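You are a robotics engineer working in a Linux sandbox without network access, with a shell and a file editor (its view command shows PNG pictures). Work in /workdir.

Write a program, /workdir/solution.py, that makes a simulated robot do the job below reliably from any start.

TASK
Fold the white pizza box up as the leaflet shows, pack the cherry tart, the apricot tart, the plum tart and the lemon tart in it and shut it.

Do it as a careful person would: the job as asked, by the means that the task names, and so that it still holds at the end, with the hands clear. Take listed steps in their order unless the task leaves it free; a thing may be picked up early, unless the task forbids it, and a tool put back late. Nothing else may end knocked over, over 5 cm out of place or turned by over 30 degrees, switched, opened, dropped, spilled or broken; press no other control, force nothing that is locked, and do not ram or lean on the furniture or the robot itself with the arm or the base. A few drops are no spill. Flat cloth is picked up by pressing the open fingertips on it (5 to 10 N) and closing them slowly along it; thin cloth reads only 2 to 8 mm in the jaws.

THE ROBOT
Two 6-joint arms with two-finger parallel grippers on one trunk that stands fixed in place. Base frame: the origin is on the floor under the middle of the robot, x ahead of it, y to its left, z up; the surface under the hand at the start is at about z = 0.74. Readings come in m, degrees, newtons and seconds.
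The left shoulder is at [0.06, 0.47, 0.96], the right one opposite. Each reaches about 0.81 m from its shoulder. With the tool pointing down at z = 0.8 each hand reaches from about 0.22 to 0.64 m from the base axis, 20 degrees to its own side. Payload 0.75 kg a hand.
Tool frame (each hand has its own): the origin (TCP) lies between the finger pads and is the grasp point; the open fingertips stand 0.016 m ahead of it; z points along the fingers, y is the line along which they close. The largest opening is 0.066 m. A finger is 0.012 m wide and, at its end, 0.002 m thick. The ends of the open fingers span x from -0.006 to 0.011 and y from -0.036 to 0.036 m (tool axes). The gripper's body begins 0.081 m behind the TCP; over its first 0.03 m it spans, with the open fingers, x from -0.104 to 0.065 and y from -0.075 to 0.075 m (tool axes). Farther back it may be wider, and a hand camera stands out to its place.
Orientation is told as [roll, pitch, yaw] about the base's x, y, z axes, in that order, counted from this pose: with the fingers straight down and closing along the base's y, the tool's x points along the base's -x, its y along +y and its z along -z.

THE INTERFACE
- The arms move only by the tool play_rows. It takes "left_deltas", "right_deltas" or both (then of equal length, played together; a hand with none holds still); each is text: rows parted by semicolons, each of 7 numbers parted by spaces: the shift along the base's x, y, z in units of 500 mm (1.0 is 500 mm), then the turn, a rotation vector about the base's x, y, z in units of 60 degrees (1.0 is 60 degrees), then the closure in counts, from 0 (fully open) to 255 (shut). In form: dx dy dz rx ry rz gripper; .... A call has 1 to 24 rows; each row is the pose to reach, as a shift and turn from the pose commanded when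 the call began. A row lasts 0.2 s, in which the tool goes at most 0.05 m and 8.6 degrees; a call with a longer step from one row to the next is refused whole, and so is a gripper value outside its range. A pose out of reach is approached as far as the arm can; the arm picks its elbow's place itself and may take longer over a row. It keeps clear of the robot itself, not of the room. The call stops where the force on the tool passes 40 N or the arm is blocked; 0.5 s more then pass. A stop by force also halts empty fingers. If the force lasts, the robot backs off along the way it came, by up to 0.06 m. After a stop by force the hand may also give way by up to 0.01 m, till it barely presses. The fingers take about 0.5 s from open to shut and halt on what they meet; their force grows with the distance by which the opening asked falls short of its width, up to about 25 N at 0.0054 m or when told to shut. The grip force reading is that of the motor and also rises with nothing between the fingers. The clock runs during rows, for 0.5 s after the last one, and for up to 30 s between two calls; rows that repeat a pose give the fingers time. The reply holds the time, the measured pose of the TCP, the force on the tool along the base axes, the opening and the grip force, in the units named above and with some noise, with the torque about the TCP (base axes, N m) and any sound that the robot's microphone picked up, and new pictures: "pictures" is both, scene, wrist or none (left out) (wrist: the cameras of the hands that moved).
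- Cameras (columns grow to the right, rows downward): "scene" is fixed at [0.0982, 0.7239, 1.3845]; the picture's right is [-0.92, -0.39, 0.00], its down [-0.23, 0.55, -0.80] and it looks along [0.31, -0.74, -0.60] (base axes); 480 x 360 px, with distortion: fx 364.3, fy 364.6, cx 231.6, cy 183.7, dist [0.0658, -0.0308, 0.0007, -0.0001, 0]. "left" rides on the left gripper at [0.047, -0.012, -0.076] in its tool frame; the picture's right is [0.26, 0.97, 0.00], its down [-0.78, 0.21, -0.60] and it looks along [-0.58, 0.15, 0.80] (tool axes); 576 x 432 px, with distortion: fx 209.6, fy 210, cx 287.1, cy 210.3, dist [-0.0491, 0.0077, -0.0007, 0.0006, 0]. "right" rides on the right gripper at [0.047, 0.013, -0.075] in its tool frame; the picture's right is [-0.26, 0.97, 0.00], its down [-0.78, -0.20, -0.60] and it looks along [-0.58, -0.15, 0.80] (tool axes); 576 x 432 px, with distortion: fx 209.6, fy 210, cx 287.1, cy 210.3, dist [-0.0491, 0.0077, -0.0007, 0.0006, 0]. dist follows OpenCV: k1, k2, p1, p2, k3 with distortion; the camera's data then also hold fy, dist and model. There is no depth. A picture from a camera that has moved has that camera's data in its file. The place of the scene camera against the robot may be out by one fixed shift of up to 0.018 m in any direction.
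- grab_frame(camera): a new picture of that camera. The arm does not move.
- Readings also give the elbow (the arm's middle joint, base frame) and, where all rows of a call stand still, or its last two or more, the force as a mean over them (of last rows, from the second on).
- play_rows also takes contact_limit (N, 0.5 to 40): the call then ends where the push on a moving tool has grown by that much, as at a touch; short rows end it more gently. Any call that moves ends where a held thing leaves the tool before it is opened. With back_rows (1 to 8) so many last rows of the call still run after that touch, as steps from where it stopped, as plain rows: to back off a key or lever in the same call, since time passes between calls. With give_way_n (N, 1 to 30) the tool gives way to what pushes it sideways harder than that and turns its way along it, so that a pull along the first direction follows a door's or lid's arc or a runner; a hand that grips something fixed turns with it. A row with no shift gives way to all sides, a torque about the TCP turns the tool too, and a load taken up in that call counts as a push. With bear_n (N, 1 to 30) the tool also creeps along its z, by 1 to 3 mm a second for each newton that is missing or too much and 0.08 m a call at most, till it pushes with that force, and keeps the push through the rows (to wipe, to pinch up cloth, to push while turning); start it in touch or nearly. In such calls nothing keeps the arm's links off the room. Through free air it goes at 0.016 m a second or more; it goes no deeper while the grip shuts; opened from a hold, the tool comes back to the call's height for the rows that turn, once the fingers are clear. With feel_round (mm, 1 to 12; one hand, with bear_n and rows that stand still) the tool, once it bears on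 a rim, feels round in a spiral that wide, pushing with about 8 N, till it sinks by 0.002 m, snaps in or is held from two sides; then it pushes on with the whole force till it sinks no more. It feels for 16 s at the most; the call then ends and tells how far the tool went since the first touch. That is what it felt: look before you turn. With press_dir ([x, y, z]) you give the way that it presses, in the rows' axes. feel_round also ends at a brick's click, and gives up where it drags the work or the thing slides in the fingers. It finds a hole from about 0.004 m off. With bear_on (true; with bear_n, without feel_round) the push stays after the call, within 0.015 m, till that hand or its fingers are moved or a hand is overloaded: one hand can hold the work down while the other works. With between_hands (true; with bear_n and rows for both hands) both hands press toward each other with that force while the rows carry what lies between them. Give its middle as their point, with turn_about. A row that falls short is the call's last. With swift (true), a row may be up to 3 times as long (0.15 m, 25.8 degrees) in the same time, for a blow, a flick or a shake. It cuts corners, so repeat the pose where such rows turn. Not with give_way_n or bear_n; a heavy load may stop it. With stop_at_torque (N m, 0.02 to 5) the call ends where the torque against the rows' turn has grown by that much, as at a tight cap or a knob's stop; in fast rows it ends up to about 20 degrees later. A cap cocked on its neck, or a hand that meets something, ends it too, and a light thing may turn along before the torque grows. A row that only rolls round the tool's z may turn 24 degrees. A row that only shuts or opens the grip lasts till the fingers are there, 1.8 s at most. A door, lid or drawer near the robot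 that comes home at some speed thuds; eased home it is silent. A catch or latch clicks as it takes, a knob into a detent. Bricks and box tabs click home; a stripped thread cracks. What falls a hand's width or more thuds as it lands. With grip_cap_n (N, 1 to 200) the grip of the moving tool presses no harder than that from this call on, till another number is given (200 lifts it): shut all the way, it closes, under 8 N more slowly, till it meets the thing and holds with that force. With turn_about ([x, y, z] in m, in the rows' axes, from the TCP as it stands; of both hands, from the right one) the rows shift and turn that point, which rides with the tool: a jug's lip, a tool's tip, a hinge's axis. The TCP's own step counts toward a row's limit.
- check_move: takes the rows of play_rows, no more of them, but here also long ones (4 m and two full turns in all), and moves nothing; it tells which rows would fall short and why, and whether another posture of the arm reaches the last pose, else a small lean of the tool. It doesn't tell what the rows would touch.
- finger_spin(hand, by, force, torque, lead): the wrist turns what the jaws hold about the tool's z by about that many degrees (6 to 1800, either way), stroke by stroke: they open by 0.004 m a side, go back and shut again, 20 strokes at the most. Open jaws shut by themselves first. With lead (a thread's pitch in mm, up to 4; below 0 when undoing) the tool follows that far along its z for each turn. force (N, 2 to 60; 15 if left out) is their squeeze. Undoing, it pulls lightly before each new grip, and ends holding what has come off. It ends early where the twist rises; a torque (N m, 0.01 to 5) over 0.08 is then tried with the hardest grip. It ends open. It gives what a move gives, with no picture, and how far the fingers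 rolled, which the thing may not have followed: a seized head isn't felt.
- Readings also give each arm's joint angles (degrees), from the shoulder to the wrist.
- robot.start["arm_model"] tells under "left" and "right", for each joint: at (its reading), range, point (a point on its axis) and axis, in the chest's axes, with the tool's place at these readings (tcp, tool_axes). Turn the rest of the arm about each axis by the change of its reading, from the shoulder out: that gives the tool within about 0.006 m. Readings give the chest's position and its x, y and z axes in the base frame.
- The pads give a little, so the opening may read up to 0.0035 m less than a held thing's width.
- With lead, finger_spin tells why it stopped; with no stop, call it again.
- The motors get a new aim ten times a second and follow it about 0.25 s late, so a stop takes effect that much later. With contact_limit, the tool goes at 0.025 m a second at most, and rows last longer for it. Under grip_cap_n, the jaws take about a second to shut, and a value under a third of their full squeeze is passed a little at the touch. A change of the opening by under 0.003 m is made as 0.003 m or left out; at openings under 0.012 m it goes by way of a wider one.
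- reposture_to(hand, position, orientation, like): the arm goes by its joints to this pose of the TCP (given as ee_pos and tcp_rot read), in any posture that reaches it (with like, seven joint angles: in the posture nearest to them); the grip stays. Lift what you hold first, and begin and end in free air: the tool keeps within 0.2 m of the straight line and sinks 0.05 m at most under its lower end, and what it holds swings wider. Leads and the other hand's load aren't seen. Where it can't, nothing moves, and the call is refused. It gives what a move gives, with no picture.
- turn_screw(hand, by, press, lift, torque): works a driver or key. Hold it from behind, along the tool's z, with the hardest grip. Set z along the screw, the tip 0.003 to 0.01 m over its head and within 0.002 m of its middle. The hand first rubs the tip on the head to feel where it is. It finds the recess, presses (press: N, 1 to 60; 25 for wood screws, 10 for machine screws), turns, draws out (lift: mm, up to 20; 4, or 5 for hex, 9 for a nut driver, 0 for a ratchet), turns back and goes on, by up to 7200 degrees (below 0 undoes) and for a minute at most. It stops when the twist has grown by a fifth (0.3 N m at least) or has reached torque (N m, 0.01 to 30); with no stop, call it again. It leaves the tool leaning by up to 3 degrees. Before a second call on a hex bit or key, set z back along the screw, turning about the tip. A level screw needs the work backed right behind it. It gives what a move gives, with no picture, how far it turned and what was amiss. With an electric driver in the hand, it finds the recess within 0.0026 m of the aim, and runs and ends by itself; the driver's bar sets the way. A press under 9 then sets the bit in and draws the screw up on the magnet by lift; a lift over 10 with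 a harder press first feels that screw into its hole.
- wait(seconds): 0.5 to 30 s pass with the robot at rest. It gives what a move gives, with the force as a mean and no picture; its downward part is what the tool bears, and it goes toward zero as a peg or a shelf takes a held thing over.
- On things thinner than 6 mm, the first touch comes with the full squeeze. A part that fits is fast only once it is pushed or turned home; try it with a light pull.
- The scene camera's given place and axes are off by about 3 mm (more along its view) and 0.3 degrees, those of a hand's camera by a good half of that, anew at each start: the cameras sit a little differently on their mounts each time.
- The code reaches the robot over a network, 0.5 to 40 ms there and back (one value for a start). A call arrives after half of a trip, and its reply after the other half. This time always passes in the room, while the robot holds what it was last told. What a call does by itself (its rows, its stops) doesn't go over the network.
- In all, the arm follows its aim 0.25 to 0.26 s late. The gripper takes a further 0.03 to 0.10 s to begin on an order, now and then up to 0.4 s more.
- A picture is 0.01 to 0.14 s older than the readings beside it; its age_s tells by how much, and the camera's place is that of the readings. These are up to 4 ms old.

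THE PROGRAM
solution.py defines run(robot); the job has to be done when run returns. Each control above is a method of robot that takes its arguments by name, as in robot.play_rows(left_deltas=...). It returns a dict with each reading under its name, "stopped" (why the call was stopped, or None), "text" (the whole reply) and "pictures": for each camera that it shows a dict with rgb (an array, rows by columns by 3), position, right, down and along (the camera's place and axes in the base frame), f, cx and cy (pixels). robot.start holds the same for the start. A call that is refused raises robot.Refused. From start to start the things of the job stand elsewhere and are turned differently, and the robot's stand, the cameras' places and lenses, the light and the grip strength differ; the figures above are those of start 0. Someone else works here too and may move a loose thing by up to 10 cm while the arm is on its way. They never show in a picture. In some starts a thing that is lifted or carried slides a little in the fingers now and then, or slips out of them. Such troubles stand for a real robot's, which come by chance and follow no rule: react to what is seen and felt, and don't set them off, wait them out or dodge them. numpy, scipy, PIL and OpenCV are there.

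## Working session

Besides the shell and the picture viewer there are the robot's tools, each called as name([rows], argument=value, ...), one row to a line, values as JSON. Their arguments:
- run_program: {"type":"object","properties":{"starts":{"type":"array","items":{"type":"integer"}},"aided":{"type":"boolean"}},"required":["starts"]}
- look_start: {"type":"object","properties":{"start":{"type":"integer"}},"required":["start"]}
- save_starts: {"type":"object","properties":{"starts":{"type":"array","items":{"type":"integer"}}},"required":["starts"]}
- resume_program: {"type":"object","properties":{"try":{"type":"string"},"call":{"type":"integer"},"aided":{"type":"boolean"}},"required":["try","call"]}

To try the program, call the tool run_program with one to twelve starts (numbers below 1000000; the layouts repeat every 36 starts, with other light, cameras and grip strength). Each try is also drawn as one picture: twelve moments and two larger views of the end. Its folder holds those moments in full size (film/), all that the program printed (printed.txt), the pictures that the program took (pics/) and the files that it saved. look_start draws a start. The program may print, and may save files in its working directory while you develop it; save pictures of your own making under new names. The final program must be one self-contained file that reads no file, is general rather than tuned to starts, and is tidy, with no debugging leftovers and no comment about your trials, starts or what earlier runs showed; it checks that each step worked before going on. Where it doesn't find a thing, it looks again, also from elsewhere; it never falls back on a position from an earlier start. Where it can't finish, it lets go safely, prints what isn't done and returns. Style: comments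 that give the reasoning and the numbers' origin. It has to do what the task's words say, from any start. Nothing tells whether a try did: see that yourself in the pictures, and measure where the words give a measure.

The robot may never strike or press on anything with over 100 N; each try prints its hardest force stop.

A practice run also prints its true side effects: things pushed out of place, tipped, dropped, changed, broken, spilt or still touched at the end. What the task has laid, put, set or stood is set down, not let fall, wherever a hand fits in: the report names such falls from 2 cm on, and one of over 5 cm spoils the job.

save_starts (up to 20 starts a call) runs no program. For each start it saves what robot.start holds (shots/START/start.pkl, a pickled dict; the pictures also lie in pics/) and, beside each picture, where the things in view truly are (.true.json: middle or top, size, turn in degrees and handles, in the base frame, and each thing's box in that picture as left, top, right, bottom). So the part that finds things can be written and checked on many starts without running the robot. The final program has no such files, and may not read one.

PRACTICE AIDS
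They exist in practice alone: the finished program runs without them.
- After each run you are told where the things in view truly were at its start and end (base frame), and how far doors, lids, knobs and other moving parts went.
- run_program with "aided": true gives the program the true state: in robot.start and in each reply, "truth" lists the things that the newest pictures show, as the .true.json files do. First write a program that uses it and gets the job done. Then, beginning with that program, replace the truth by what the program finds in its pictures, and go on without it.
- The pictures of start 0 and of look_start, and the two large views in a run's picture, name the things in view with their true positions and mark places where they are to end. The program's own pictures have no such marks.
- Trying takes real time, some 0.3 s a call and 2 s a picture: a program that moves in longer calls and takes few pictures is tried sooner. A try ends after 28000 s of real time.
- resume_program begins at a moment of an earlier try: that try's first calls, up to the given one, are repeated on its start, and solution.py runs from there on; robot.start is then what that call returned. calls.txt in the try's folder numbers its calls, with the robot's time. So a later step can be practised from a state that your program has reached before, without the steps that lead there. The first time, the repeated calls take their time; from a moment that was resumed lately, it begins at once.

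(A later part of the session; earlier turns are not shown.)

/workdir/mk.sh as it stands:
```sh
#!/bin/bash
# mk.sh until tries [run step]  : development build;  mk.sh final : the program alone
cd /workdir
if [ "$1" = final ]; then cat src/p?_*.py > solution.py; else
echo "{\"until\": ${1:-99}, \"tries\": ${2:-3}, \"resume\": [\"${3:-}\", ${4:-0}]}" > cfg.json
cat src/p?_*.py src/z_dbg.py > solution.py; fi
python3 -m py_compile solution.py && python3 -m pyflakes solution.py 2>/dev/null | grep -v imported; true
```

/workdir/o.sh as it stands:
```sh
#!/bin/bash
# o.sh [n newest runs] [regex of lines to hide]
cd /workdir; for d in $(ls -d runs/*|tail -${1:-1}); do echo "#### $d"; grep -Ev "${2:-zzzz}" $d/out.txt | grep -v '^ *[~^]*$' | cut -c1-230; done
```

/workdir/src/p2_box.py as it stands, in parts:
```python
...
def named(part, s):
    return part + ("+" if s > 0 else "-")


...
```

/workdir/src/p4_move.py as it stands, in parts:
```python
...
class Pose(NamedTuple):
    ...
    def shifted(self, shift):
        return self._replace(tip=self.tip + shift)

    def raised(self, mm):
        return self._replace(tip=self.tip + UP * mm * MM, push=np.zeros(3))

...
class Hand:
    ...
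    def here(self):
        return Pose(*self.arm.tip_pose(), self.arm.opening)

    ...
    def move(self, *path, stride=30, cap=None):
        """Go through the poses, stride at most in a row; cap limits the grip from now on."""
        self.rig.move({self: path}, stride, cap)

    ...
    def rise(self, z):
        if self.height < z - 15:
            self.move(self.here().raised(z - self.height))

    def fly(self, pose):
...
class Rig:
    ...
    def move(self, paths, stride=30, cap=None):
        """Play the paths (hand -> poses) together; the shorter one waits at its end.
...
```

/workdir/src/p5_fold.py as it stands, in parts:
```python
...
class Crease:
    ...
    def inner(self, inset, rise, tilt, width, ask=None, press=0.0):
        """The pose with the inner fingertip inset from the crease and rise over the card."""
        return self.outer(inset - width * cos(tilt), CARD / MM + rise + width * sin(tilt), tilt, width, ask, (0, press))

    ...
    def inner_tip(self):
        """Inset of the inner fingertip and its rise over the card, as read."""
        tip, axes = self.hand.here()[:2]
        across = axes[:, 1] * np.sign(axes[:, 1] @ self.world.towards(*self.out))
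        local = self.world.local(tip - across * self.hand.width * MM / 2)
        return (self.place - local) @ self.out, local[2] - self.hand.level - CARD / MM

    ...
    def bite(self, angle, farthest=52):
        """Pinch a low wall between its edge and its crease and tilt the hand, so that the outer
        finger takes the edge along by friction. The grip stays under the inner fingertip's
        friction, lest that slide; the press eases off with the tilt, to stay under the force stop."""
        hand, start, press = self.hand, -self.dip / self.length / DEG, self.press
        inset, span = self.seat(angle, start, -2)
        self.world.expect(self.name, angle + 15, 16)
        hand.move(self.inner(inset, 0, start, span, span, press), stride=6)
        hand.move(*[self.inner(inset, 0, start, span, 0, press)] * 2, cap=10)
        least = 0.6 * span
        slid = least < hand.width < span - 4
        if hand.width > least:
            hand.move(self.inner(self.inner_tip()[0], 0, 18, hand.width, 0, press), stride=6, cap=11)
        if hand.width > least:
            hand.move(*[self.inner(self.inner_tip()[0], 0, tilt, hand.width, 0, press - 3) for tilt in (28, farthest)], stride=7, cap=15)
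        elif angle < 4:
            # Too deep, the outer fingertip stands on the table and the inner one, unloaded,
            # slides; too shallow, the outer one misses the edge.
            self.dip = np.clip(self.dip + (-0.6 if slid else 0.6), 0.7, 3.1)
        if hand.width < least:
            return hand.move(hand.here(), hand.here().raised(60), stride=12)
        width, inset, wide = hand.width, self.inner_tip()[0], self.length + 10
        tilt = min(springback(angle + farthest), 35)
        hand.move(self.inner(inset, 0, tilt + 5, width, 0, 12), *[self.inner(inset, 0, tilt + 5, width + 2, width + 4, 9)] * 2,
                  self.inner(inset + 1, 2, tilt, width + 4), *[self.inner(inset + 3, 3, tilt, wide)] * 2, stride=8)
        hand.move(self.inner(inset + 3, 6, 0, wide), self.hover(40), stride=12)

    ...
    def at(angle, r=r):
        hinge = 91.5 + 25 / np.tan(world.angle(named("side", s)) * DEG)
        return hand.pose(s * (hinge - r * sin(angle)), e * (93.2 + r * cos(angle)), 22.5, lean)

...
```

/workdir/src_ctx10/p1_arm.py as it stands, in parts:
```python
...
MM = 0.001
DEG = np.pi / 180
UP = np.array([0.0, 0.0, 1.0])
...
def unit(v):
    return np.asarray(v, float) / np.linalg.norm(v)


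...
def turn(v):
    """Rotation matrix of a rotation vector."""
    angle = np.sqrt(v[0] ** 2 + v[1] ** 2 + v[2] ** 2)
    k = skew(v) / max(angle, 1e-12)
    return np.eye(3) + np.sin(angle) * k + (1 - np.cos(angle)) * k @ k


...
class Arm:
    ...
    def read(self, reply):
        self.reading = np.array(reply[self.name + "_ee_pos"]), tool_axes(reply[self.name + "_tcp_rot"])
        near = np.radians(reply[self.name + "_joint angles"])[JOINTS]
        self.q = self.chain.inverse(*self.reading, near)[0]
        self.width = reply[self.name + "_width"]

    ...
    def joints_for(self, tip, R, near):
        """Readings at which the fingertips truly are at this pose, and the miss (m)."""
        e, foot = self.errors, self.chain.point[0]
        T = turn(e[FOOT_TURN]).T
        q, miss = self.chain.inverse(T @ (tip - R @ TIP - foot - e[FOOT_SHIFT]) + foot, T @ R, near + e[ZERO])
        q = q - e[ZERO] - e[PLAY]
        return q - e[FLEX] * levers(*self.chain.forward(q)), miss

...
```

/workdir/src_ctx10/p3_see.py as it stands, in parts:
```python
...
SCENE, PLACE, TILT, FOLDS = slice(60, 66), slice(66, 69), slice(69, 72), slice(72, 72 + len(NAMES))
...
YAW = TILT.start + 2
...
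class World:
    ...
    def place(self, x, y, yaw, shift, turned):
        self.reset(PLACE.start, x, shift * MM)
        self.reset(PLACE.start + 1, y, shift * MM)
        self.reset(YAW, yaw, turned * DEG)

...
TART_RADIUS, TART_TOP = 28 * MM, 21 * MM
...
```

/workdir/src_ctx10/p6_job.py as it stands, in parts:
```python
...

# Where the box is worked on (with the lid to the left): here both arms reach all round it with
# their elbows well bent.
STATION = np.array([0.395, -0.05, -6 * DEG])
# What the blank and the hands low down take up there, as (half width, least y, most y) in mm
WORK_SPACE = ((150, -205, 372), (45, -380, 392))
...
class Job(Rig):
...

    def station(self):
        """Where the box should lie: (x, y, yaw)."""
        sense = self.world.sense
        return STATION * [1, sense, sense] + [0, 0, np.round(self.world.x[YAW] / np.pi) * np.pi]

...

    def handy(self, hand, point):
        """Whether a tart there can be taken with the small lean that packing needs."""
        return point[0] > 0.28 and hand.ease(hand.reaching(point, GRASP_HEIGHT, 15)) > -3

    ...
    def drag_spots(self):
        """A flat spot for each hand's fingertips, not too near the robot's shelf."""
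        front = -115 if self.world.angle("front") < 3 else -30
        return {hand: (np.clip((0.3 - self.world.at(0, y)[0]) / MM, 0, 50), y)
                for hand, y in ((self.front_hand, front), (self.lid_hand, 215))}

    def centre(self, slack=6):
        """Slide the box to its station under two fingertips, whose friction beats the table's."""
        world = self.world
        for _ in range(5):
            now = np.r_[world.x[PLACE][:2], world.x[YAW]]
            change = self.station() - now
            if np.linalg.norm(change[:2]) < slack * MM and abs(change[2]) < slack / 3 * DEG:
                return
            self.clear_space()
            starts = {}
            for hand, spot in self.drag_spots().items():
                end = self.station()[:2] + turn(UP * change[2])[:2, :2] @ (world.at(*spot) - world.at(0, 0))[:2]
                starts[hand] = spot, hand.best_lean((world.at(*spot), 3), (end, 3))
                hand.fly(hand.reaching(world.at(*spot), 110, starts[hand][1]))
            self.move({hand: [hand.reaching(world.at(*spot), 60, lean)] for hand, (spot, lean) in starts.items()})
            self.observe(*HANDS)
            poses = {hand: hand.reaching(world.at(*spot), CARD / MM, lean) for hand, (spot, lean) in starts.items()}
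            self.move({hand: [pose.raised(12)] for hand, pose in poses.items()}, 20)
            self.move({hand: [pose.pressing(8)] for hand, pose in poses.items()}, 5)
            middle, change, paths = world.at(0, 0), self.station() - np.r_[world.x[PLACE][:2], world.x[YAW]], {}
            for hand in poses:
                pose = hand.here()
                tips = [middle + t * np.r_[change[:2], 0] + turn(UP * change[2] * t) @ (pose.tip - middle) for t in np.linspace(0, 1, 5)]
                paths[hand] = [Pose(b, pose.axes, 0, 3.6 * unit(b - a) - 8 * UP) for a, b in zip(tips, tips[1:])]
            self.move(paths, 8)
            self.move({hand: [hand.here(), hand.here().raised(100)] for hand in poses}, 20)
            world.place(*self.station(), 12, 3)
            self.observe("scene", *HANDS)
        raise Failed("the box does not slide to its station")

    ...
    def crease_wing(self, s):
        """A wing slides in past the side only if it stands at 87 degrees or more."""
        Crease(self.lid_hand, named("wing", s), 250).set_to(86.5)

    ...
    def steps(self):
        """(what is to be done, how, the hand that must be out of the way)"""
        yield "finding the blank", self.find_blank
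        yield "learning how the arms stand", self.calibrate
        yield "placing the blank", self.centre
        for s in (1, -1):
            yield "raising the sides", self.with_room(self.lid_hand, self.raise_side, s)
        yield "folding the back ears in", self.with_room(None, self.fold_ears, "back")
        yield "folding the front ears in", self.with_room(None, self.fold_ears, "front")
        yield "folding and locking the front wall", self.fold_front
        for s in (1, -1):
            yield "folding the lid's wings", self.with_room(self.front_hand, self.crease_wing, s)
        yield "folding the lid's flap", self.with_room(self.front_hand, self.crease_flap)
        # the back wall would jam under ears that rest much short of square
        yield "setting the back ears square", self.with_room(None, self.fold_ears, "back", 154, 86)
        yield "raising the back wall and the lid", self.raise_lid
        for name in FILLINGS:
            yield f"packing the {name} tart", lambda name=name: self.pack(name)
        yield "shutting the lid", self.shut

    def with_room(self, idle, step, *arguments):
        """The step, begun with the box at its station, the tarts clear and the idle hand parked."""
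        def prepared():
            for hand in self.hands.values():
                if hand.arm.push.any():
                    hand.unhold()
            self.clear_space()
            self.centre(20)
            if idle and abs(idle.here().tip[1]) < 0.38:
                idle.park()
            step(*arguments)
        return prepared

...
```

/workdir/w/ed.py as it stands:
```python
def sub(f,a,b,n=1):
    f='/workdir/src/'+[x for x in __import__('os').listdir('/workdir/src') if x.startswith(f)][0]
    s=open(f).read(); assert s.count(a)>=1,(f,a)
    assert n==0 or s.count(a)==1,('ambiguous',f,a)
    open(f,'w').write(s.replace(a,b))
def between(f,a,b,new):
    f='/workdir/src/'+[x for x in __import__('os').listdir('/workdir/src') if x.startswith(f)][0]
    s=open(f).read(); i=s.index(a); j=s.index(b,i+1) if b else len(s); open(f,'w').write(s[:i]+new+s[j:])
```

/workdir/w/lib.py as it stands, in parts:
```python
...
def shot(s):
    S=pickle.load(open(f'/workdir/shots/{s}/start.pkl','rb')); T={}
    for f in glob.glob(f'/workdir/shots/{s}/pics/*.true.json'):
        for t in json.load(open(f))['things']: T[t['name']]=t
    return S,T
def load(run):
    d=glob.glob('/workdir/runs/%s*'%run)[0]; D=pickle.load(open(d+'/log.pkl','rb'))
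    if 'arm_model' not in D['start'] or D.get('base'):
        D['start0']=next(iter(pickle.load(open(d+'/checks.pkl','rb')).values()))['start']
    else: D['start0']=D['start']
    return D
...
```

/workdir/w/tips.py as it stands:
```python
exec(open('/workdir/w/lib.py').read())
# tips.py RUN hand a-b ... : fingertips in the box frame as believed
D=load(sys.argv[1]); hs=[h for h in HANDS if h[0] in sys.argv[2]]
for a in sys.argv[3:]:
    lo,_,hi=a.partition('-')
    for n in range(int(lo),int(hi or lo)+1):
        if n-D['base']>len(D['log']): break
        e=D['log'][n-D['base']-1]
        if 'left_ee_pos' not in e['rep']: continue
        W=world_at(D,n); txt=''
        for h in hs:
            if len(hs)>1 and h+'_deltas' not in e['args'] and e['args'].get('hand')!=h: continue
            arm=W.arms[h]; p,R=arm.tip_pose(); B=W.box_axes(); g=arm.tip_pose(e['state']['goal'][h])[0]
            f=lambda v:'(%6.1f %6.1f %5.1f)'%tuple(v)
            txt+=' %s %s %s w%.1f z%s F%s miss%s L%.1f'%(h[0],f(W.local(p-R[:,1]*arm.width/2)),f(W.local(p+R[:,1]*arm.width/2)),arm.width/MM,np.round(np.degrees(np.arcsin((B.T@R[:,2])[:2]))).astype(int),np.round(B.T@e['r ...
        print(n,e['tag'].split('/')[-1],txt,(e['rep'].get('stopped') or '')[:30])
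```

```bash
cd /workdir; ./o.sh 1; python3 w/tips.py 094 r 259-300 | cut -c1-140
```

```text
#### runs/094_start8
== STEP 7 folding and locking the front wall call 233 t374 real 0 level 0.0 1.4
239   measure/observe rr q0.58 box 410 -55 -6.4 err -4.0 9.4 -0.4 play 0.13
253   measure/observe rr q0.54 box 410 -54 -6.4 err -3.8 10.2 -0.4 inner=13.3~1(14.4) play 0.14
258   crease_top/observe r q0.46 box 411 -53 -6.3 err -3.5 10.9 -0.3 play 0.20
271   fold_front/observe lr q0.80 box 410 -55 -6.4 err -3.6 7.8 -0.4 front=23.7~1(23.4) top=54.7~3(55.1) inner=11.5~4(11.1) play 0.13
294 TEXT ['fold_front', 'lock'] heard: click, click
299   press_home/observe r q0.63 box 409 -55 -6.3 err -4.7 7.5 -0.3 front=88.3~0(89.5) top=79.8~4(79.9) inner=100.0~4(99.1) play 0.14
== STEP 8 folding the lid's wings call 302 t494 real 93 level 0.0 1.2
308   measure/observe ll q0.73 box 411 -55 -6.4 err -2.6 7.7 -0.4 top=88.1~4(?79.9) inner=92.2~4(?96.0) play 0.13
321   measure/observe ll q0.80 box 416 -55 -7.6 err -2.0 7.7 0.4 top=88.1~4(?83.1) inner=92.2~4(?96.0) wing+=0.8~1(0.3) play 0.13
333   measure/observe ll q0.77 box 421 -57 -8.3 err -2.8 7.4 -0.3 top=88.2~4(?83.1) inner=92.3~4(?96.0) wing+=0.9~1(0.3) play 0.17
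While bending the wing+: a pose is out of the left hand's reach.
340   measure/observe ll q0.74 box 422 -56 -8.1 err -2.0 8.0 -0.1 top=88.2~4(?83.1) inner=92.3~3(?96.0) play 0.09
While bending the wing+: a pose is out of the left hand's reach.
347   measure/observe ll q0.75 box 422 -56 -8.1 err -1.6 8.3 -0.1 top=88.2~4(?83.1) inner=92.4~4(?96.0) play 0.12
While bending the wing+: a pose is out of the left hand's reach.
354   measure/observe ll q0.78 box 422 -55 -8.1 err -2.3 8.9 -0.1 top=88.2~4(?83.1) inner=92.4~3(?96.0) play 0.14
While bending the wing+: a pose is out of the left hand's reach.
361   measure/observe ll q0.76 box 422 -55 -8.1 err -1.7 8.6 -0.1 top=88.2~4(?83.1) inner=92.4~4(?96.0) play 0.07
While bending the wing+: a pose is out of the left hand's reach.
While folding the lid's wings: a pose is out of the left hand's reach.
While letting go: a pose is out of the left hand's reach.
While letting go: a pose is out of the left hand's reach.
While letting go: a pose is out of the left hand's reach.
While folding the lid's wings: a pose is out of the left hand's reach.
While letting go: a pose is out of the left hand's reach.
While letting go: a pose is out of the left hand's reach.
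While letting go: a pose is out of the left hand's reach.
GAVE UP
259 crease_top  r (  -2.6 -211.3   5.9) (  -2.4 -194.1  30.6) w30.1 z[ 0 55] F[-3  0 -2] miss[-2.5  0.5 -1.3] L1.2 
260 crease_top  r (   0.6 -190.7   4.9) (   0.7 -173.6  29.7) w30.1 z[ 0 55] F[-2 -1 -4] miss[-1.3  0.3 -2.2] L1.2 
261 crease_top  r (   3.0 -153.9  17.7) (   3.0 -135.4  41.8) w30.4 z[ 0 52] F[ 9  1 -7] miss[ 1.4  0.1 -1.9] L1.2 
262 crease_top  r (   0.3 -150.3  17.0) (   0.5 -139.6  29.8) w16.7 z[ 0 50] F[ 0 -3 -6] miss[ 0.6 -2.4 -3.4] L1.2 
263 crease_top  r (   0.8 -145.7  21.8) (   0.8 -141.7  26.5) w6.2 z[ 0 50] F[ 5 -3 -7] miss[ 1.3 -2.6 -3.4] L1.2 
264 crease_top  r (   0.7 -143.5  24.8) (   0.7 -142.1  26.5) w2.2 z[ 0 50] F[-1 -5  0] miss[ 1.7 -2.4 -2.3] L1.2 
265 crease_top  r (   2.0 -148.1   7.3) (   2.0 -145.8   5.7) w2.8 z[  0 -35] F[ -8 -17   9] miss[ 2.9 -5.3 -1.2] L1.2 
266 crease_top  r (   1.6 -148.7   5.7) (   1.6 -146.5   6.0) w2.2 z[0 9] F[9 2 1] miss[ 2.6 -5.6 -2.5] L1.2 
267 crease_top  r (   2.1 -128.1  44.3) (   2.1 -126.0  43.8) w2.2 z[  0 -15] F[4 1 1] miss[ 2.5 -1.3  1.9] L1.2 
268 crease_top  r (   0.6 -149.5  24.4) (   0.6 -125.3  22.4) w24.2 z[ 0 -5] F[3 3 0] miss[ 2.3  1.  -0.5] L1.2 
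269 crease_top  r (   0.5 -167.7 101.4) (   0.6 -143.6  99.3) w24.2 z[ 0 -5] F[ 0 -1 -2] miss[ 0.6 -0.  -0.8] L1.2 
272 fly  r (   0.4 -194.2 118.2) (   0.3 -170.4 122.2) w24.2 z[0 9] F[13 10 -2] miss[ -0.8 -30.2  19.5] L1.2 
273 roll_over  r (  -0.8 -196.8 111.2) (  -0.9 -134.8 133.7) w66.0 z[ 0 20] F[-3 -2 -1] miss[-0.8 -0.2 -0.1] L1.2 
274 roll_over  r (   0.1 -206.7  45.8) (   0.1 -175.7 104.1) w66.0 z[ 0 62] F[-1  1  0] miss[ 0.1 -0.1  0.6] L1.2 
275 roll_over  r (  -0.8 -134.5   9.2) (  -0.4 -103.6  67.5) w66.0 z[ 0 62] F[-1 -1 -2] miss[-0.6  0.1 -2. ] L1.2 
276 roll_over  r (  -0.2 -117.4  36.9) (  -0.2  -86.7  95.4) w66.0 z[ 0 62] F[ 1  0 -8] miss[-0.2  0.3 -0.6] L1.2 
277 roll_over  r (  -0.4 -110.5  41.4) (  -0.4  -79.7  99.8) w66.0 z[ 0 62] F[ 4 -1 -5] miss[-0.6 -0.1  0.5] L1.2 
278 roll_over  r (  -0.3 -104.9  42.5) (  -0.1  -74.2 100.9) w66.0 z[ 0 62] F[-2 -5 -1] miss[-0.7 -0.1  0.6] L1.2 
279 roll_over  r (  -1.3 -102.9  41.4) (  -1.2  -69.9  75.8) w47.7 z[ 0 46] F[ 1 -3 -2] miss[-1.9  1.3  0.6] L1.2 
280 roll_over  r (  -0.2 -100.3  41.2) (  -0.3  -60.3  62.5) w45.3 z[ 0 28] F[1 1 3] miss[-1.7  3.4  0.3] L1.2 
281 roll_over  r (  -0.4  -97.4  44.2) (  -0.4  -54.5  47.6) w43.1 z[0 5] F[-2  1  7] miss[-2.   5.7  3.3] L1.2 
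282 roll_over  r (   0.9 -101.3  42.8) (   0.4  -64.0  70.6) w46.5 z[ 0 37] F[ 2  0 -1] miss[-1.2  3.   1.2] L1.2 
283 roll_over  r (   0.1 -104.5  38.4) (   0.3  -60.6  40.4) w44.0 z[0 3] F[-5 -4 -1] miss[-1.2 -0.4 -2.8] L1.2 
284 roll_over  r (  -2.4 -101.8  24.5) (  -2.3  -63.7  24.2) w38.1 z[-1  0] F[-5 -5  0] miss[-3.7 -2.3 -7.1] L1.2 
285 roll_over  r (   0.1  -97.4  17.0) (  -0.1  -65.5  16.8) w31.9 z[-1  0] F[ 6 10  1] miss[-2.5 -0.2 -6.2] L1.2 
286 roll_over  r (   0.1  -98.9  12.7) (  -0.0  -71.0  12.6) w27.9 z[-1  0] F[ 7 11  1] miss[-2.5 -0.7 -4.8] L1.2 
287 roll_over  r (   0.0  -96.6  12.1) (  -0.1  -73.4  12.2) w23.2 z[0 0] F[-1  0  3] miss[-2.5  2.4 -0.4] L1.2 
288 roll_over  r (   0.2  -96.1  13.4) (   0.2  -88.0  13.5) w8.1 z[0 0] F[-6 -5  7] miss[-2.3  1.5  2.3] L1.2 
289 lock  r (   0.2  -96.4  13.5) (   0.2  -87.7  13.6) w8.7 z[0 0] F[ 2  2 -2] miss[-0.   0.   0.1] L1.2 
290 lock  r (   0.2  -96.6  13.5) (   0.2  -87.6  13.6) w9.0 z[0 0] F[ 2  2 -1] miss[-0.   0.   0.1] L1.2 
291 lock  r (   0.2  -96.6  13.5) (   0.2  -87.6  13.6) w9.0 z[0 0] F[ 2  1 -2] miss[-0.   0.   0.1] L1.2 
292 lock  r (   0.2  -96.6  13.5) (   0.2  -87.6  13.6) w9.0 z[0 0] F[ 2  1 -1] miss[-0.   0.   0.1] L1.2 
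293 lock  r (  -1.0  -96.9  11.2) (  -1.0  -87.6  11.3) w9.3 z[0 0] F[-2 -3  0] miss[-1.2 -0.2 -0.2] L1.2 
294 lock  r (  -1.1  -97.1   8.7) (  -1.2  -87.8   8.7) w9.3 z[-1  0] F[-4 -6  0] miss[-1.4 -0.4 -0.8] L1.2 
295 lock  r (  -2.4 -102.3  68.1) (  -2.6  -78.1  68.3) w24.2 z[-1  0] F[ 4  5 -2] miss[-1.4  2.2 -0.5] L1.2 
296 rise  r (  -3.2 -100.0 110.9) (  -3.6  -75.8 111.2) w24.2 z[-1  1] F[ 2  2 -1] miss[-0.9  2.3  1.1] L1.2 
297 fly  r (  10.7  -92.8 108.8) ( -13.5  -92.9 109.0) w24.2 z[0 0] F[1 1 0] miss[ 1.1 -2.6 -1.1] L1.2 
298 press_home  r (  13.0  -95.0  62.8) ( -17.1  -95.2  63.0) w30.1 z[-1 -1] F[-4 -6 -4] miss[-2.1 -2.1 -2.8] L1.2 
300 press_home  r (  14.0  -94.2  51.9) ( -16.1  -94.1  52.2) w30.1 z[-1  0] F[ -9 -12  10] miss[-1.1 -1.1 -1.7] L1.2 
```

```bash
cd /workdir; python3 w/tips.py 094 l 303-340 | cut -c1-150; python3 - <<'EOF'
import pickle,glob
D=pickle.load(open(glob.glob('/workdir/runs/094*/log.pkl')[0],'rb'))
for i,e in enumerate(D['log']):
    n=D['base']+i+1
    if n in (307,311,316,317,326,332,334,335,336,365,366,367) and e['rep'].get('left_joint angles'): print(n,e['tag'],e['rep']['left_joint angles'])
EOF
python3 - <<'EOF'
exec(open('/workdir/w/lib.py').read())
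S,T=shot(8); print(S['arm_model']['left']['range'])
EOF
```

```text
303 fly  l (  -3.3   32.7  99.3) (  -3.3   32.7  99.3) w0.0 z[  0 -30] F[-8  6 -3] miss[-1.7  2.4 -3.9] L0.0 
304 fly  l (   2.0  249.6 107.9) (   2.0  249.6 107.9) w0.0 z[0 0] F[ 18 -11  -4] miss[  2.2 218.7   5. ] L0.0 
305 measure  l ( -31.4  252.2  78.1) (  34.6  251.9  78.0) w66.0 z[0 0] F[-12   6  -3] miss[-0.3  2.  -1.9] L0.0 
307 measure  l (  82.4  249.9  52.4) ( 134.5  250.0  52.7) w52.1 z[0 0] F[16 -7  0] miss[-0.5 -0.  -0.4] L0.0 
309 seat  l (  79.5  250.2  14.9) ( 131.5  250.2  12.0) w52.1 z[-3  0] F[-21   7   0] miss[-0.4  0.2 -0.3] L0.0 
310 seat  l (  80.5  249.8   2.1) ( 132.5  249.8  -0.8) w52.1 z[-3  0] F[ 2 -1  6] miss[ 0.6 -0.2 -1.1] L0.0 
311 seat  l (  87.0  249.3   1.9) ( 127.0  249.3  -0.2) w40.0 z[-3  0] F[-4  2  7] miss[ 1.1 -0.7 -0.2] L-0.7 
312 bite  l (  87.1  249.6   1.9) ( 127.0  249.6  -0.1) w40.0 z[-3  0] F[ 1  1 18] miss[ 1.  -0.4 -0.2] L-0.7 
313 bite  l (  87.0  249.6   1.9) ( 126.9  249.6  -0.1) w40.0 z[-3  0] F[ 1  1 16] miss[ 0.9 -0.4 -0.2] L-0.7 
314 bite  l (  90.1  249.7   2.6) ( 113.5  249.6   9.8) w24.5 z[17  0] F[-8  3 20] miss[-4.2 -0.4 -2. ] L-0.7 
315 bite  l (  96.2  250.2   3.9) (  96.2  250.2   3.9) w0.0 z[51  0] F[12 -6  6] miss[-1.4  0.2 -7.8] L-0.7 
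316 bite  l (  96.7  250.0  61.9) (  96.7  250.0  61.9) w0.0 z[51  0] F[-7  3  0] miss[ 0.6 -0.2 -2. ] L-0.7 
317 measure  l (  81.8  249.9  53.5) ( 133.9  249.7  53.3) w52.1 z[0 0] F[-20   9  -2] miss[-1.1 -0.2  1.2] L-0.7 
318 measure  l ( -30.0  249.5  78.5) (  36.0  249.1  78.3) w66.0 z[0 0] F[ 8 -5 -2] miss[ 1.2 -0.7 -0.9] L-0.7 
320 measure  l (  80.5  247.3  49.0) ( 132.9  247.1  48.8) w52.4 z[0 0] F[12 -5 -1] miss[-2.3 -2.8 -3.3] L-0.7 
322 seat  l (  82.7  251.5  17.7) ( 135.0  251.7  15.3) w52.4 z[-3  0] F[14 -5  0] miss[2.9 1.6 3.5] L-0.7 
323 seat  l (  80.0  251.6   2.3) ( 131.4  251.6  -0.5) w51.5 z[-3  0] F[27 -9  6] miss[-0.2  1.6 -0.2] L-0.7 
324 seat  l (  87.1  251.3   2.3) ( 125.4  251.3   0.3) w38.4 z[-3  0] F[-15   6   1] miss[0.3 1.3 0.1] L-0.5 
325 bite  l (  86.7  248.9   2.1) ( 124.5  248.9   0.1) w37.8 z[-3  0] F[-25  10  18] miss[-0.5 -1.1 -0.1] L-0.5 
326 bite  l (  86.9  249.0   2.1) ( 124.1  249.0   0.1) w37.2 z[-3  0] F[-8  4 19] miss[-0.6 -1.  -0.1] L-0.5 
327 bite  l (  98.5  248.3   2.5) (  98.5  248.3   2.5) w0.0 z[17  0] F[-2  0 18] miss[-6.1 -1.7 -5.5] L-0.5 
328 bite  l (  95.4  246.9  59.0) (  95.4  246.9  59.0) w0.0 z[17  1] F[-5  2 -3] miss[-3.  -1.4 -3.5] L-0.5 
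329 measure  l (  83.5  249.6  55.7) ( 135.6  249.3  55.8) w52.1 z[0 0] F[-27   9  -2] miss[ 0.6 -0.5  3.4] L-0.5 
330 measure  l ( -30.4  250.5  74.4) (  35.6  250.7  74.3) w66.0 z[0 0] F[15 -6  0] miss[ 0.7  0.6 -5.1] L-0.5 
332 measure  l (  80.9  252.1  52.6) ( 132.7  251.9  52.6) w51.8 z[0 0] F[-13   5  -3] miss[-2.1  2.   0.3] L-0.5 
334 withdraw  l (  65.6  253.4  58.0) ( 131.3  253.9  58.2) w65.7 z[0 0] F[11 -4  0] miss[-0.2  0.3  2.3] L-0.5 
335 withdraw  l (  68.0  251.5 108.2) ( 133.6  252.0 109.3) w65.7 z[1 0] F[16 -5  4] miss[ 2.2 -1.6  8. ] L-0.5 
336 fly  l ( -31.6  248.6 113.4) (  34.1  248.8 113.5) w65.7 z[0 0] F[22 -9 -3] miss[-97.1  -6.2  12.2] L-0.5 
337 measure  l ( -32.6  248.4  78.2) (  33.1  248.5  77.6) w65.7 z[0 0] F[ 4 -3 -2] miss[-1.6 -1.6 -1.5] L-0.5 
339 measure  l (  83.6  249.0  55.3) ( 135.4  249.2  55.6) w51.8 z[0 0] F[19 -7  2] miss[ 0.6 -0.9  3.1] L-0.5 
307 set_to/measure [29.4, 56.0, 0.0, 47.4, 5.1, 78.1, -63.3]
311 bite/seat [28.9, 64.3, 0.0, 40.7, 6.4, 79.5, -64.1]
316 set_to/bite [39.3, 35.9, 0.0, 103.4, -92.6, 27.9, 34.2]
317 set_to/measure [29.2, 56.8, 0.0, 45.4, 5.2, 79.8, -63.7]
326 set_to/bite [28.8, 68.2, 0.0, 32.9, 6.2, 83.7, -65.2]
332 set_to/measure [28.8, 59.4, 0.0, 40.6, 5.1, 81.9, -65.2]
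334 set_to/withdraw [28.9, 58.8, 0.0, 40.6, 5.0, 82.3, -65.2]
335 set_to/withdraw [28.9, 56.9, 0.0, 34.5, 5.0, 89.6, -65.0]
336 set_to/fly [33.6, 33.7, 0.0, 77.0, 5.4, 70.8, -61.0]
365 look_down/fly [28.5, 67.2, 0.0, 17.5, 5.2, 97.6, -66.0]
366 find_box_again/look_down [28.5, 67.1, 0.0, 17.5, 5.2, 97.6, -66.0]
367 let_go/withdraw [28.5, 67.1, 0.0, 17.4, 5.2, 97.7, -66.0]
[[-175.0, 175.0], [-104.0, 70.0], [0.0, 0.0], [2.0, 178.0], [-175.0, 175.0], [-105.0, 126.0], [-175.0, 175.0]]
```

```bash
cd /workdir; cat > w/e1.py <<'EOF'
exec(open('w/ed.py').read())
between('p5', '''        hand.move(*[self.inner(inset, 0, start, span, 0, press)] * 2, cap=10)''', '''        if hand.width < least:
            return''', '''        hand.move(*[self.inner(inset, 0, start, span, 0, press)] * 2, cap=11)
        least, reached = span - 8, 0
        slid = 0.6 * span < hand.width < span - 4
        # a new crease resists most at about 20 degrees, with 0.24 N m
        for tilts, cap in (((11,), 13), ((21,), 16), ((28, farthest), 18)):
            if hand.width > least:
                hand.move(*[self.inner(self.inner_tip()[0], 0, tilt, hand.width, 0, press - 3 * (tilt > 25)) for tilt in tilts], stride=6, cap=cap)
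                reached = tilts[-1] if hand.width > least else reached
        # Too deep, the outer fingertip stands on the table and the inner one, unloaded, slides;
        # too shallow, the outer one misses the edge.
        if reached < 20 and angle < 4:
            self.dip = np.clip(self.dip + (-0.6 if slid else 0.6), 0.7, 3.1)
''')
sub('p4', '''        if self.height < z - 15:
            self.move(self.here().raised(z - self.height))
''', '''        """Straight up, or drawing in toward the shoulder where the arm would stretch."""
        if self.height < z - 15:
            above = self.here().raised(z - self.height)
            inward = unit(np.r_[self.arm.chain.point[0][:2] - above.tip[:2], 0])
            for way in range(0, 101, 20):
                pose = above.shifted(inward * way * MM)
                q, miss = self.arm.joints_for(pose.tip, pose.axes, self.arm.q)
                if miss < MM and q[2] > min(self.arm.q[2], 45 * DEG):
                    break
            self.move(pose)
''')
between('p6', '# Where the box is worked on', '# What the blank', '''# Where the box lies (x, y, yaw, with the lid to the left) while its walls are folded, and from
# then on: there the arms reach all round the part in hand with their elbows well bent.
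STATIONS = np.array([(0.392, -0.05, -6 * DEG), (0.398, -0.035, 0)])
''')
between('p6', '    def station(self)', '    def handy(self', '''    def stations(self):
        """Where the box should lie, now and later: (x, y, yaw)."""
        sense = self.world.sense
        ahead = STATIONS[int(self.clicks > 0):]
        return ahead * [1, sense, sense] + [0, 0, np.round(self.world.x[YAW] / np.pi) * np.pi]

    def off_station(self):
        return self.stations()[0] - np.r_[self.world.x[PLACE][:2], self.world.x[YAW]]

    def room(self, points):
        """Gap (mm) between tarts at these points and the space that the box and the hands need,
        at the box's stations and on its way there."""
        on_the_way = [(self.stations()[0] - t * self.off_station(), WORK_SPACE[:1]) for t in np.linspace(1, 0, 7)]
        gaps = []
        for (*middle, yaw), spaces in on_the_way + [(station, WORK_SPACE) for station in self.stations()]:
            x, y = ((np.atleast_2d(points) - middle) @ turn(UP * yaw)[:2, :2] / MM).T
            gaps += [np.hypot(np.maximum(np.abs(x) - half, 0), np.maximum(np.maximum(least - y, y - most), 0))
                     for half, least, most in spaces]
        return np.min(gaps, 0) - TART_RADIUS / MM

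''')
sub('p6', '''            now = np.r_[world.x[PLACE][:2], world.x[YAW]]
            change = self.station() - now
''', '''            change = self.off_station()
''')
sub('p6', 'end = self.station()[:2] +', 'end = self.stations()[0][:2] +')
sub('p6', "world.at(0, 0), self.station() - np.r_[world.x[PLACE][:2], world.x[YAW]], {}", "world.at(0, 0), self.off_station(), {}")
sub('p6', 'world.place(*self.station(), 12, 3)', 'world.place(*self.stations()[0], 12, 3)')
sub('p6', 'self.centre(20)', 'self.centre(slack)')
sub('p6', '''    def with_room(self, idle, step, *arguments):
        """The step, begun with the box at its station, the tarts clear and the idle hand parked."""''', '''    def with_room(self, idle, step, *arguments, slack=20):
        """The step, begun with the box at its station, the tarts clear and the idle hand parked."""''')
sub('p6', 'self.crease_wing, s)', 'self.crease_wing, s, slack=11 if s > 0 else 20)')
sub('p6', 'named("wing", s), 250)', 'named("wing", s), 260)')
EOF
python3 w/e1.py; grep -n "station()" w/mock.py src/*; ./mk.sh 99 2 094 8; python3 w/mock.py 58 8 7 2>&1 | tail -32
```

```text
src/p6_job.py:155:        on_the_way = [(self.stations()[0] - t * self.off_station(), WORK_SPACE[:1]) for t in np.linspace(1, 0, 7)]
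src/p6_job.py:201:            change = self.off_station()
src/p6_job.py:215:            middle, change, paths = world.at(0, 0), self.off_station(), {}
   (7, 'lock', 'r') [ 90.  50. 161.]
   (7, 'press_home', 'r') [ 88.  56. 167.]
   (7, 'unhold', 'l') [ 71.  50. 155.]
   (8, 'centre', 'r') [ 85.  33. 111.]
   (11, 'swing_ear', 'l') [ 68.  25. 169.]
START 7 [0.47 0.01] -176.0 {'cherry': array([0.4 , 0.38]), 'apricot': array([ 0.3 , -0.55]), 'plum': array([0.54, 0.28]), 'lemon': array([ 0.26, -0.22])}
   put cherry left [0.43 0.47]
   put apricot right [ 0.35 -0.52]
   put plum left [0.55 0.31]
   put lemon right [ 0.37 -0.42]
   put cherry left [0.43 0.07]
   put apricot right [ 0.43 -0.  ]
   put plum left [0.36 0.07]
   put lemon right [ 0.37 -0.  ]
calls 501 t 973.3000000000017 pics [129]
   (3, 'set_to', 'l') [ 55.  66. 555.]
   (3, 'measure', 'l') [ 58.  62. 556.]
   (3, 'seat', 'l') [ 57.  64. 576.]
   (3, 'bite', 'l') [ 57.  37. 568.]
   (3, 'overbend', 'l') [ 55.  49. 573.]
   (4, 'overbend', 'l') [ 57.  43. 562.]
   (5, 'swing_ear', 'r') [ 55.  26. 173.]
   (7, 'measure', 'l') [ 83.  49. 160.]
   (7, 'bite', 'l') [ 77.  38. 150.]
   (7, 'crease_top', 'l') [ 72.  34. 133.]
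   (7, 'roll_over', 'l') [ 88.  30. 151.]
   (7, 'lock', 'l') [ 90.  50. 161.]
   (7, 'press_home', 'l') [ 88.  56. 167.]
   (7, 'unhold', 'r') [ 71.  50. 155.]
   (8, 'centre', 'l') [ 85.  33. 111.]
   (11, 'swing_ear', 'r') [ 68.  25. 169.]
   (14, 'pick', 'r') [143.   8. 946.]grep: src/old: Is a directory
```

```bash
cd /workdir; cat > w/e1.py <<'EOF'
exec(open('w/ed.py').read())
sub('p6', '((self.front_hand, front), (self.lid_hand, 215))', '((self.lid_hand, 215), (self.front_hand, front))')
EOF
python3 w/e1.py; ./mk.sh 99 2 094 8; python3 w/mock.py 50 8 2>&1 | tail -4
```

```text
   (7, 'lock', 'r') [ 90.  50. 161.]
   (7, 'press_home', 'r') [ 88.  56. 167.]
   (7, 'unhold', 'l') [ 71.  50. 155.]
   (11, 'swing_ear', 'l') [ 68.  25. 169.]
```

resume_program(try="094_start8", call=302, aided=true)

```text
start 8: the program ran to its end; ended at 729 s after 165 calls; force stops 0; side effects: none; picture: runs/095_start8/film.png
truly, at the start (base frame, m): white pizza box middle [0.41, -0.125, 0.741], turned -2.0 degrees; cherry tart middle [0.361, 0.388, 0.751], turned -47.0 degrees; white pizza box inside top [0.41, -0.123, 0.743], turned -2.0 degrees; apricot tart middle [0.45, -0.415, 0.751], turned 57.0 degrees; plum tart middle [0.538, 0.393, 0.751], turned 169.0 degrees; lemon tart middle [0.56, -0.455, 0.751], turned -56.0 degrees; white pizza box inner wall middle [0.403, -0.3, 0.741], turned to 0.0 degrees (shut 90.0, open 0.0); white pizza box wall top middle [0.404, -0.273, 0.741], turned to -0.0 degrees (shut 90.0, open 0.0); white pizza box front wall middle [0.405, -0.246, 0.741], turned to -0.0 degrees (shut 90.0, open 0.0); white pizza box right front ear middle [0.52, -0.252, 0.741], turned to -0.0 degrees (shut 90.0, open 0.0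); white pizza box left front ear middle [0.289, -0.243, 0.741], turned to -0.0 degrees (shut 90.0, open 0.0); white pizza box left back ear middle [0.299, -0.001, 0.741], turned to 0.0 degrees (shut 90.0, open 0.0); white pizza box left lid wing middle [0.313, 0.118, 0.741], turned to 0.0 degrees (shut 90.0, open 0.0); white pizza box back wall middle [0.414, -0.004, 0.741], turned to -0.0 degrees (shut 90.0, open 0.0); white pizza box lid middle [0.418, 0.111, 0.741], turned to 0.0 degrees (shut 90.0, open 0.0); white pizza box right side middle [0.525, -0.129, 0.741], turned to 0.0 degrees (shut 90.0, open 0.0)
truly, at the end (base frame, m): white pizza box middle [0.409, -0.045, 0.742], turned 3.0 degrees; cherry tart middle [0.361, 0.388, 0.751], turned -47.0 degrees; white pizza box inside top [0.409, -0.043, 0.743], turned 3.0 degrees; apricot tart middle [0.459, -0.47, 0.751], turned 50.0 degrees; plum tart middle [0.538, 0.393, 0.751], turned 169.0 degrees; lemon tart middle [0.56, -0.455, 0.751], turned -56.0 degrees; white pizza box wall top middle [0.414, -0.138, 0.79], turned to 83.1 degrees (shut 90.0, open 0.0); white pizza box inner wall middle [0.414, -0.135, 0.767], turned to 96.0 degrees (shut 90.0, open 0.0); white pizza box front wall middle [0.414, -0.142, 0.766], turned to 89.4 degrees (shut 90.0, open 0.0); white pizza box lid middle [0.397, 0.191, 0.741], turned to 0.0 degrees (shut 90.0, open 0.0); white pizza box left front ear middle [0.351, -0.142, 0.766], turned to 89.6 degrees (shut 90.0, open 0.0); white pizza box left side middle [0.317, -0.05, 0.766], turned to 88.8 degrees (shut 90.0, open 0.0); white pizza box right side middle [0.501, -0.04, 0.766], turned to 88.8 degrees (shut 90.0, open 0.0); white pizza box right lid wing middle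 [0.493, 0.199, 0.758], turned to 59.4 degrees (shut 90.0, open 0.0); white pizza box back wall middle [0.403, 0.076, 0.742], turned to -0.0 degrees (shut 90.0, open 0.0); white pizza box left lid wing middle [0.291, 0.189, 0.742], turned to 0.6 degrees (shut 90.0, open 0.0)
truly, parts that move: white pizza box inner wall turns from 90 (shut) to 0 (open) degrees: 0 at the start, -0.1 to 108.6 on the way, 96 at the end; white pizza box wall top turns from 90 (shut) to 0 (open) degrees: -0 at the start, -0.4 to 104.4 on the way, 83.1 at the end; white pizza box front wall turns from 90 (shut) to 0 (open) degrees: -0 at the start, -0.2 to 90.9 on the way, 89.4 at the end; white pizza box right front ear turns from 90 (shut) to 0 (open) degrees: -0 at the start, -0 to 119.3 on the way, 89.6 at the end; white pizza box left front ear turns from 90 (shut) to 0 (open) degrees: -0 at the start, -0 to 117.2 on the way, 89.6 at the end; white pizza box left back ear turns from 90 (shut) to 0 (open) degrees: 0 at the start, 0 to 74 on the way, 73.6 at the end; white pizza box left lid wing turns from 90 (shut) to 0 (open) degrees: 0 at the start, 0 to 0.6 on the way, 0.6 at the end; white pizza box back wall turns from 90 (shut) to 0 (open) degrees: -0 at the start, -0.3 to 0.3 on the way, -0 at the end
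```

```bash
cd /workdir; ./o.sh 1 | sed 's/top=[^ ]* inner=[^ ]*//'; python3 w/tips.py 095 l 335-420 | grep -v "measure\|fly\|centre" | cut -c1-130
```

```text
#### runs/095_start8
== STEP 8 folding the lid's wings call 302 t494 real 0 level 0.0 1.2
320   centre/observe lr q0.57 box 410 -55 -6.4 err -3.8 8.4 -0.4  play 0.11
327   centre/observe slr q0.69 box 403 -42 -3.1 err -3.7 8.4 -0.1 inner=90.9~3(96.0) play 0.14
333   measure/observe ll q0.70 box 405 -42 -3.2 err -2.0 8.1 -0.2 inner=90.9~3(?96.0) play 0.15
348   measure/observe ll q0.71 box 405 -43 -2.6 err -2.5 8.4 0.4 inner=90.9~3(?96.0) wing+=17.0~1(18.3) play 0.19
363   measure/observe ll q0.70 box 403 -44 -2.5 err -2.3 8.5 -0.5 inner=90.9~3(?96.0) wing+=39.1~1(39.3) play 0.18
375   measure/observe ll q0.73 box 397 -43 -1.8 err -1.6 8.5 0.2  wing+=67.7~0(67.9) play 0.22
385   measure/observe ll q0.68 box 401 -42 -1.6 err -2.1 8.0 0.4  wing+=77.6~0(77.7) play 0.18
394   measure/observe ll q0.01 box 400 -42 -2.0 err 19.0 21.7 -14.0  wing+=85.0~13(59.1) play 0.19
394   measure/observe ll q0.07 box 413 -44 -2.7 err 32.2 19.6 -14.7  wing+=85.0~13(59.1) play 0.18
While folding the lid's wings: the box is not where it was.
405   <module>/find_box_again slr q0.07 box 399 -48 -3.6 err 18.4 15.8 -15.6  wing+=85.0~13(59.1) play 0.34
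405   <module>/find_box_again slr q0.69 box 381 -54 12.0 err -0.3 10.1 0.0  wing+=57.4~1(59.1) play 0.15
410   centre/observe lr q0.76 box 380 -54 11.8 err -0.5 10.4 -0.2  play 0.12
417   centre/observe slr q0.76 box 415 -37 9.8 err -2.7 9.5 -0.2  play 0.10
422   centre/observe lr q0.75 box 416 -37 9.9 err -1.8 9.8 -0.1  play 0.07
429   centre/observe slr q0.75 box 413 -38 6.9 err -3.7 9.7 -0.1  fe-=89.0~3(89.6) fe+=89.5~4(?89.6) play 0.09
434   centre/observe lr q0.59 box 414 -38 7.0 err -3.0 9.8 -0.0  fe-=88.6~3(89.6) fe+=89.5~4(?89.6) play 0.11
441   centre/observe slr q0.68 box 411 -38 5.1 err -3.6 10.1 0.1  fe-=88.4~3(89.6) fe+=89.5~4(?89.6) play 0.10
446   centre/observe lr q0.56 box 412 -38 5.1 err -3.0 10.2 0.1  fe-=88.2~3(89.6) fe+=89.5~4(?89.6) play 0.08
453   centre/observe slr q0.67 box 408 -36 3.7 err -4.3 9.8 -0.3  fe-=87.9~3(89.6) fe+=89.5~4(?89.6) play 0.14
458   centre/observe lr q0.54 box 409 -36 3.7 err -3.4 9.6 -0.3  fe-=87.8~4(89.6) fe+=89.5~4(?89.6) play 0.06
465   centre/observe slr q0.68 box 405 -35 3.0 err -4.0 9.7 0.0  fe-=87.5~4(89.6) fe+=89.5~4(?89.6) play 0.07
While folding the lid's wings: the box does not slide to its station.
GAVE UP
335 seat  l (  78.4  261.6   2.7) ( 130.1  261.6  -0.6) w51.8 z[-4  0] F[-24  11   6] miss[-1.7  1.5 -0.7] L0.0 
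336 seat  l (  86.8  261.1   2.0) ( 126.1  260.9  -0.1) w39.4 z[-3  0] F[-9  4  5] miss[ 0.5  1.  -0.7] L-0.1 
337 bite  l (  86.9  261.3   2.0) ( 126.2  261.2  -0.1) w39.4 z[-3  0] F[-14   8  16] miss[ 0.8  1.2 -0.8] L-0.1 
338 bite  l (  87.0  261.2   1.9) ( 126.0  261.1  -0.3) w39.1 z[-3  0] F[-12   6  17] miss[ 0.8  1.2 -0.9] L-0.1 
339 bite  l (  87.1  261.6   2.3) ( 125.1  261.5   9.6) w38.7 z[11  0] F[-2  2 20] miss[-0.   1.5 -0.4] L-0.1 
340 bite  l (  88.2  261.7   3.0) ( 123.3  261.7  16.4) w37.5 z[21  0] F[ 4 -3 19] miss[0.6 1.7 0.1] L-0.1 
341 bite  l (  88.5  260.8   4.9) ( 111.1  261.0  33.6) w36.6 z[52  0] F[-5  1 21] miss[0.1 0.9 1.8] L-0.1 
342 bite  l (  88.2  258.2   7.5) ( 134.3  258.2  27.3) w50.2 z[23  0] F[ 5 -4  0] miss[ 2.7 -1.8  2. ] L-0.1 
343 bite  l (  79.9  261.1  33.7) ( 133.2  261.1  33.3) w53.3 z[0 0] F[-11   5  -3] miss[-2.4  1.1 -4.9] L-0.1 
349 seat  l (  80.8  261.5  13.9) ( 131.9  261.4  11.2) w51.2 z[-3  0] F[ 4 -1 -2] miss[ 0.9  1.4 -1.1] L-0.1 
350 seat  l (  77.3  262.9   2.6) ( 128.7  263.1  -0.8) w51.5 z[-4  1] F[-7  3  7] miss[-2.4  3.  -0.8] L-0.1 
351 seat  l (  85.5  262.3   1.7) ( 123.6  262.4  -0.5) w38.1 z[-3  0] F[ 7 -3  6] miss[-0.9  2.3 -1. ] L-0.2 
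352 bite  l (  85.4  262.4   1.9) ( 123.5  262.5  -0.1) w38.1 z[-3  0] F[-13   6  14] miss[ 0.4  2.4 -0.7] L-0.2 
353 bite  l (  85.7  262.4   1.7) ( 123.4  262.6  -0.3) w37.8 z[-3  0] F[13 -4 18] miss[ 0.5  2.5 -0.9] L-0.2 
354 bite  l (  87.4  262.9   2.5) ( 121.2  263.0   8.9) w34.4 z[11  0] F[ 5  0 16] miss[ 0.1  2.9 -0.5] L-0.2 
355 bite  l (  87.9  263.0   3.1) ( 119.6  263.1  15.0) w33.8 z[21  0] F[ 4  0 17] miss[0.3 3.  0.3] L-0.2 
356 bite  l (  88.8  261.8   7.1) ( 107.6  262.3  31.0) w30.4 z[52  0] F[-3  4 22] miss[-0.1  2.   3.1] L-0.2 
357 bite  l (  87.4  259.2   8.2) ( 129.3  259.2  36.2) w50.5 z[34  0] F[ 6 -4 -4] miss[ 1.7 -0.8  2.8] L-0.2 
358 bite  l (  80.1  260.8  34.4) ( 130.6  261.0  34.0) w50.5 z[0 0] F[-12   6  -3] miss[-3.5  0.9 -4.2] L-0.2 
364 seat  l (  74.0  259.3  13.8) ( 126.4  259.2  13.7) w52.4 z[0 0] F[-4  2 -1] miss[-0.2 -0.8 -0.9] L-0.2 
365 seat  l (  70.9  261.4   2.0) ( 123.6  261.2   1.6) w52.7 z[0 0] F[-9  6  7] miss[-3.2  1.3 -0.8] L-0.2 
366 seat  l (  80.0  260.6   2.3) ( 115.3  260.4   2.0) w35.3 z[0 0] F[-19   9   4] miss[-2.7  0.5  0.2] L-0.8 
367 stand_up  l (  80.5  260.9   2.1) ( 115.5  260.7   2.3) w35.0 z[0 0] F[-8  4 15] miss[0.6 0.8 0.3] L-0.8 
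368 stand_up  l (  83.8  261.0   2.4) (  86.0  261.0   2.4) w2.2 z[0 0] F[ 5 -2 12] miss[1.9 1.  0.4] L-0.8 
369 stand_up  l (  82.3  260.9   3.8) (  84.0  260.9   5.7) w2.5 z[48  0] F[ 4 -4 14] miss[-0.3  0.9  2. ] L-0.8 
370 stand_up  l (  82.4  260.9  53.1) ( 106.3  260.9  52.0) w23.9 z[-3  0] F[-2  1 -2] miss[-1.2  0.9  0.6] L-0.8 
376 overbend  l (  82.3  260.2  21.6) ( 105.9  260.2  17.8) w23.9 z[-9  0] F[-9  3 -1] miss[ 0.6  0.2 -0.8] L-0.8 
377 overbend  l (  92.4  260.0  20.9) (  94.3  260.0  20.6) w1.9 z[-9  0] F[-13   7   0] miss[ 0.6 -0.  -0. ] L-0.8 
378 overbend  l (  72.1  260.6  12.7) (  73.1  260.6  14.3) w1.9 z[56  0] F[ 4 -3  6] miss[ 2.1  0.6 -0.3] L-0.8 
379 overbend  l (  90.7  259.9  21.7) (  92.6  259.9  21.5) w1.9 z[-7  0] F[-2  0 -1] miss[ 0.4 -0.1  0.4] L-0.8 
380 overbend  l (  82.4  260.8  52.8) ( 106.2  260.8  50.0) w23.9 z[-7  0] F[12 -7 -2] miss[ 0.2  0.8 -0.7] L-0.8 
386 press_over  l ( 104.6  259.2  43.4) ( 104.6  259.2  43.4) w0.0 z[30  0] F[-9  6 -2] miss[-2.5 -0.9 -0.1] L-0.8 
387 press_over  l ( 106.0  258.3  33.9) ( 106.0  258.3  33.9) w0.0 z[30  0] F[ 2 -2  5] miss[-1.1 -1.7  0.5] L-0.8 
388 press_over  l (  56.1  266.1   4.3) (  56.1  266.1   4.3) w0.0 z[29  1] F[-7  7  1] miss[-5.4  6.1 -8.1] L-0.8 
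389 press_over  l ( 104.1  261.3  67.8) ( 104.1  261.3  67.8) w0.0 z[30  0] F[10 -7  0] miss[2.1 1.3 3.3] L-0.8 
395 withdraw  l (  78.5  258.8  56.7) ( 144.2  259.0  57.3) w65.7 z[1 0] F[17 -8 -1] miss[ 0.8 -0.2 -0. ] L-0.8 
396 withdraw  l (  77.3  259.2 103.0) ( 143.0  259.5 103.7) w65.7 z[1 0] F[10 -5  1] miss[-0.2 -0.   1.3] L-0.8 
397 withdraw  l (  77.1  259.3 102.9) ( 142.8  259.5 103.6) w65.7 z[1 0] F[11 -6  1] miss[-0.4  0.1  1.2] L-0.8 
399 look_down  l (  76.9  259.5 102.6) ( 142.6  259.7 103.3) w65.7 z[1 0] F[13 -7  1] miss[-0.6  0.3  0.9] L-0.8 
400 rise  l (  73.7  260.9 196.7) ( 139.4  261.3 197.7) w65.7 z[ 1 -1] F[13 -6  1] miss[-3.2  1.5 -2. ] L-0.8 
402 look_down  l ( -36.2  310.7 200.2) (  -7.4  369.8 200.2) w65.7 z[14 -7] F[-4  0 -1] miss[-1.8  0.3  1. ] L-0.8 
```

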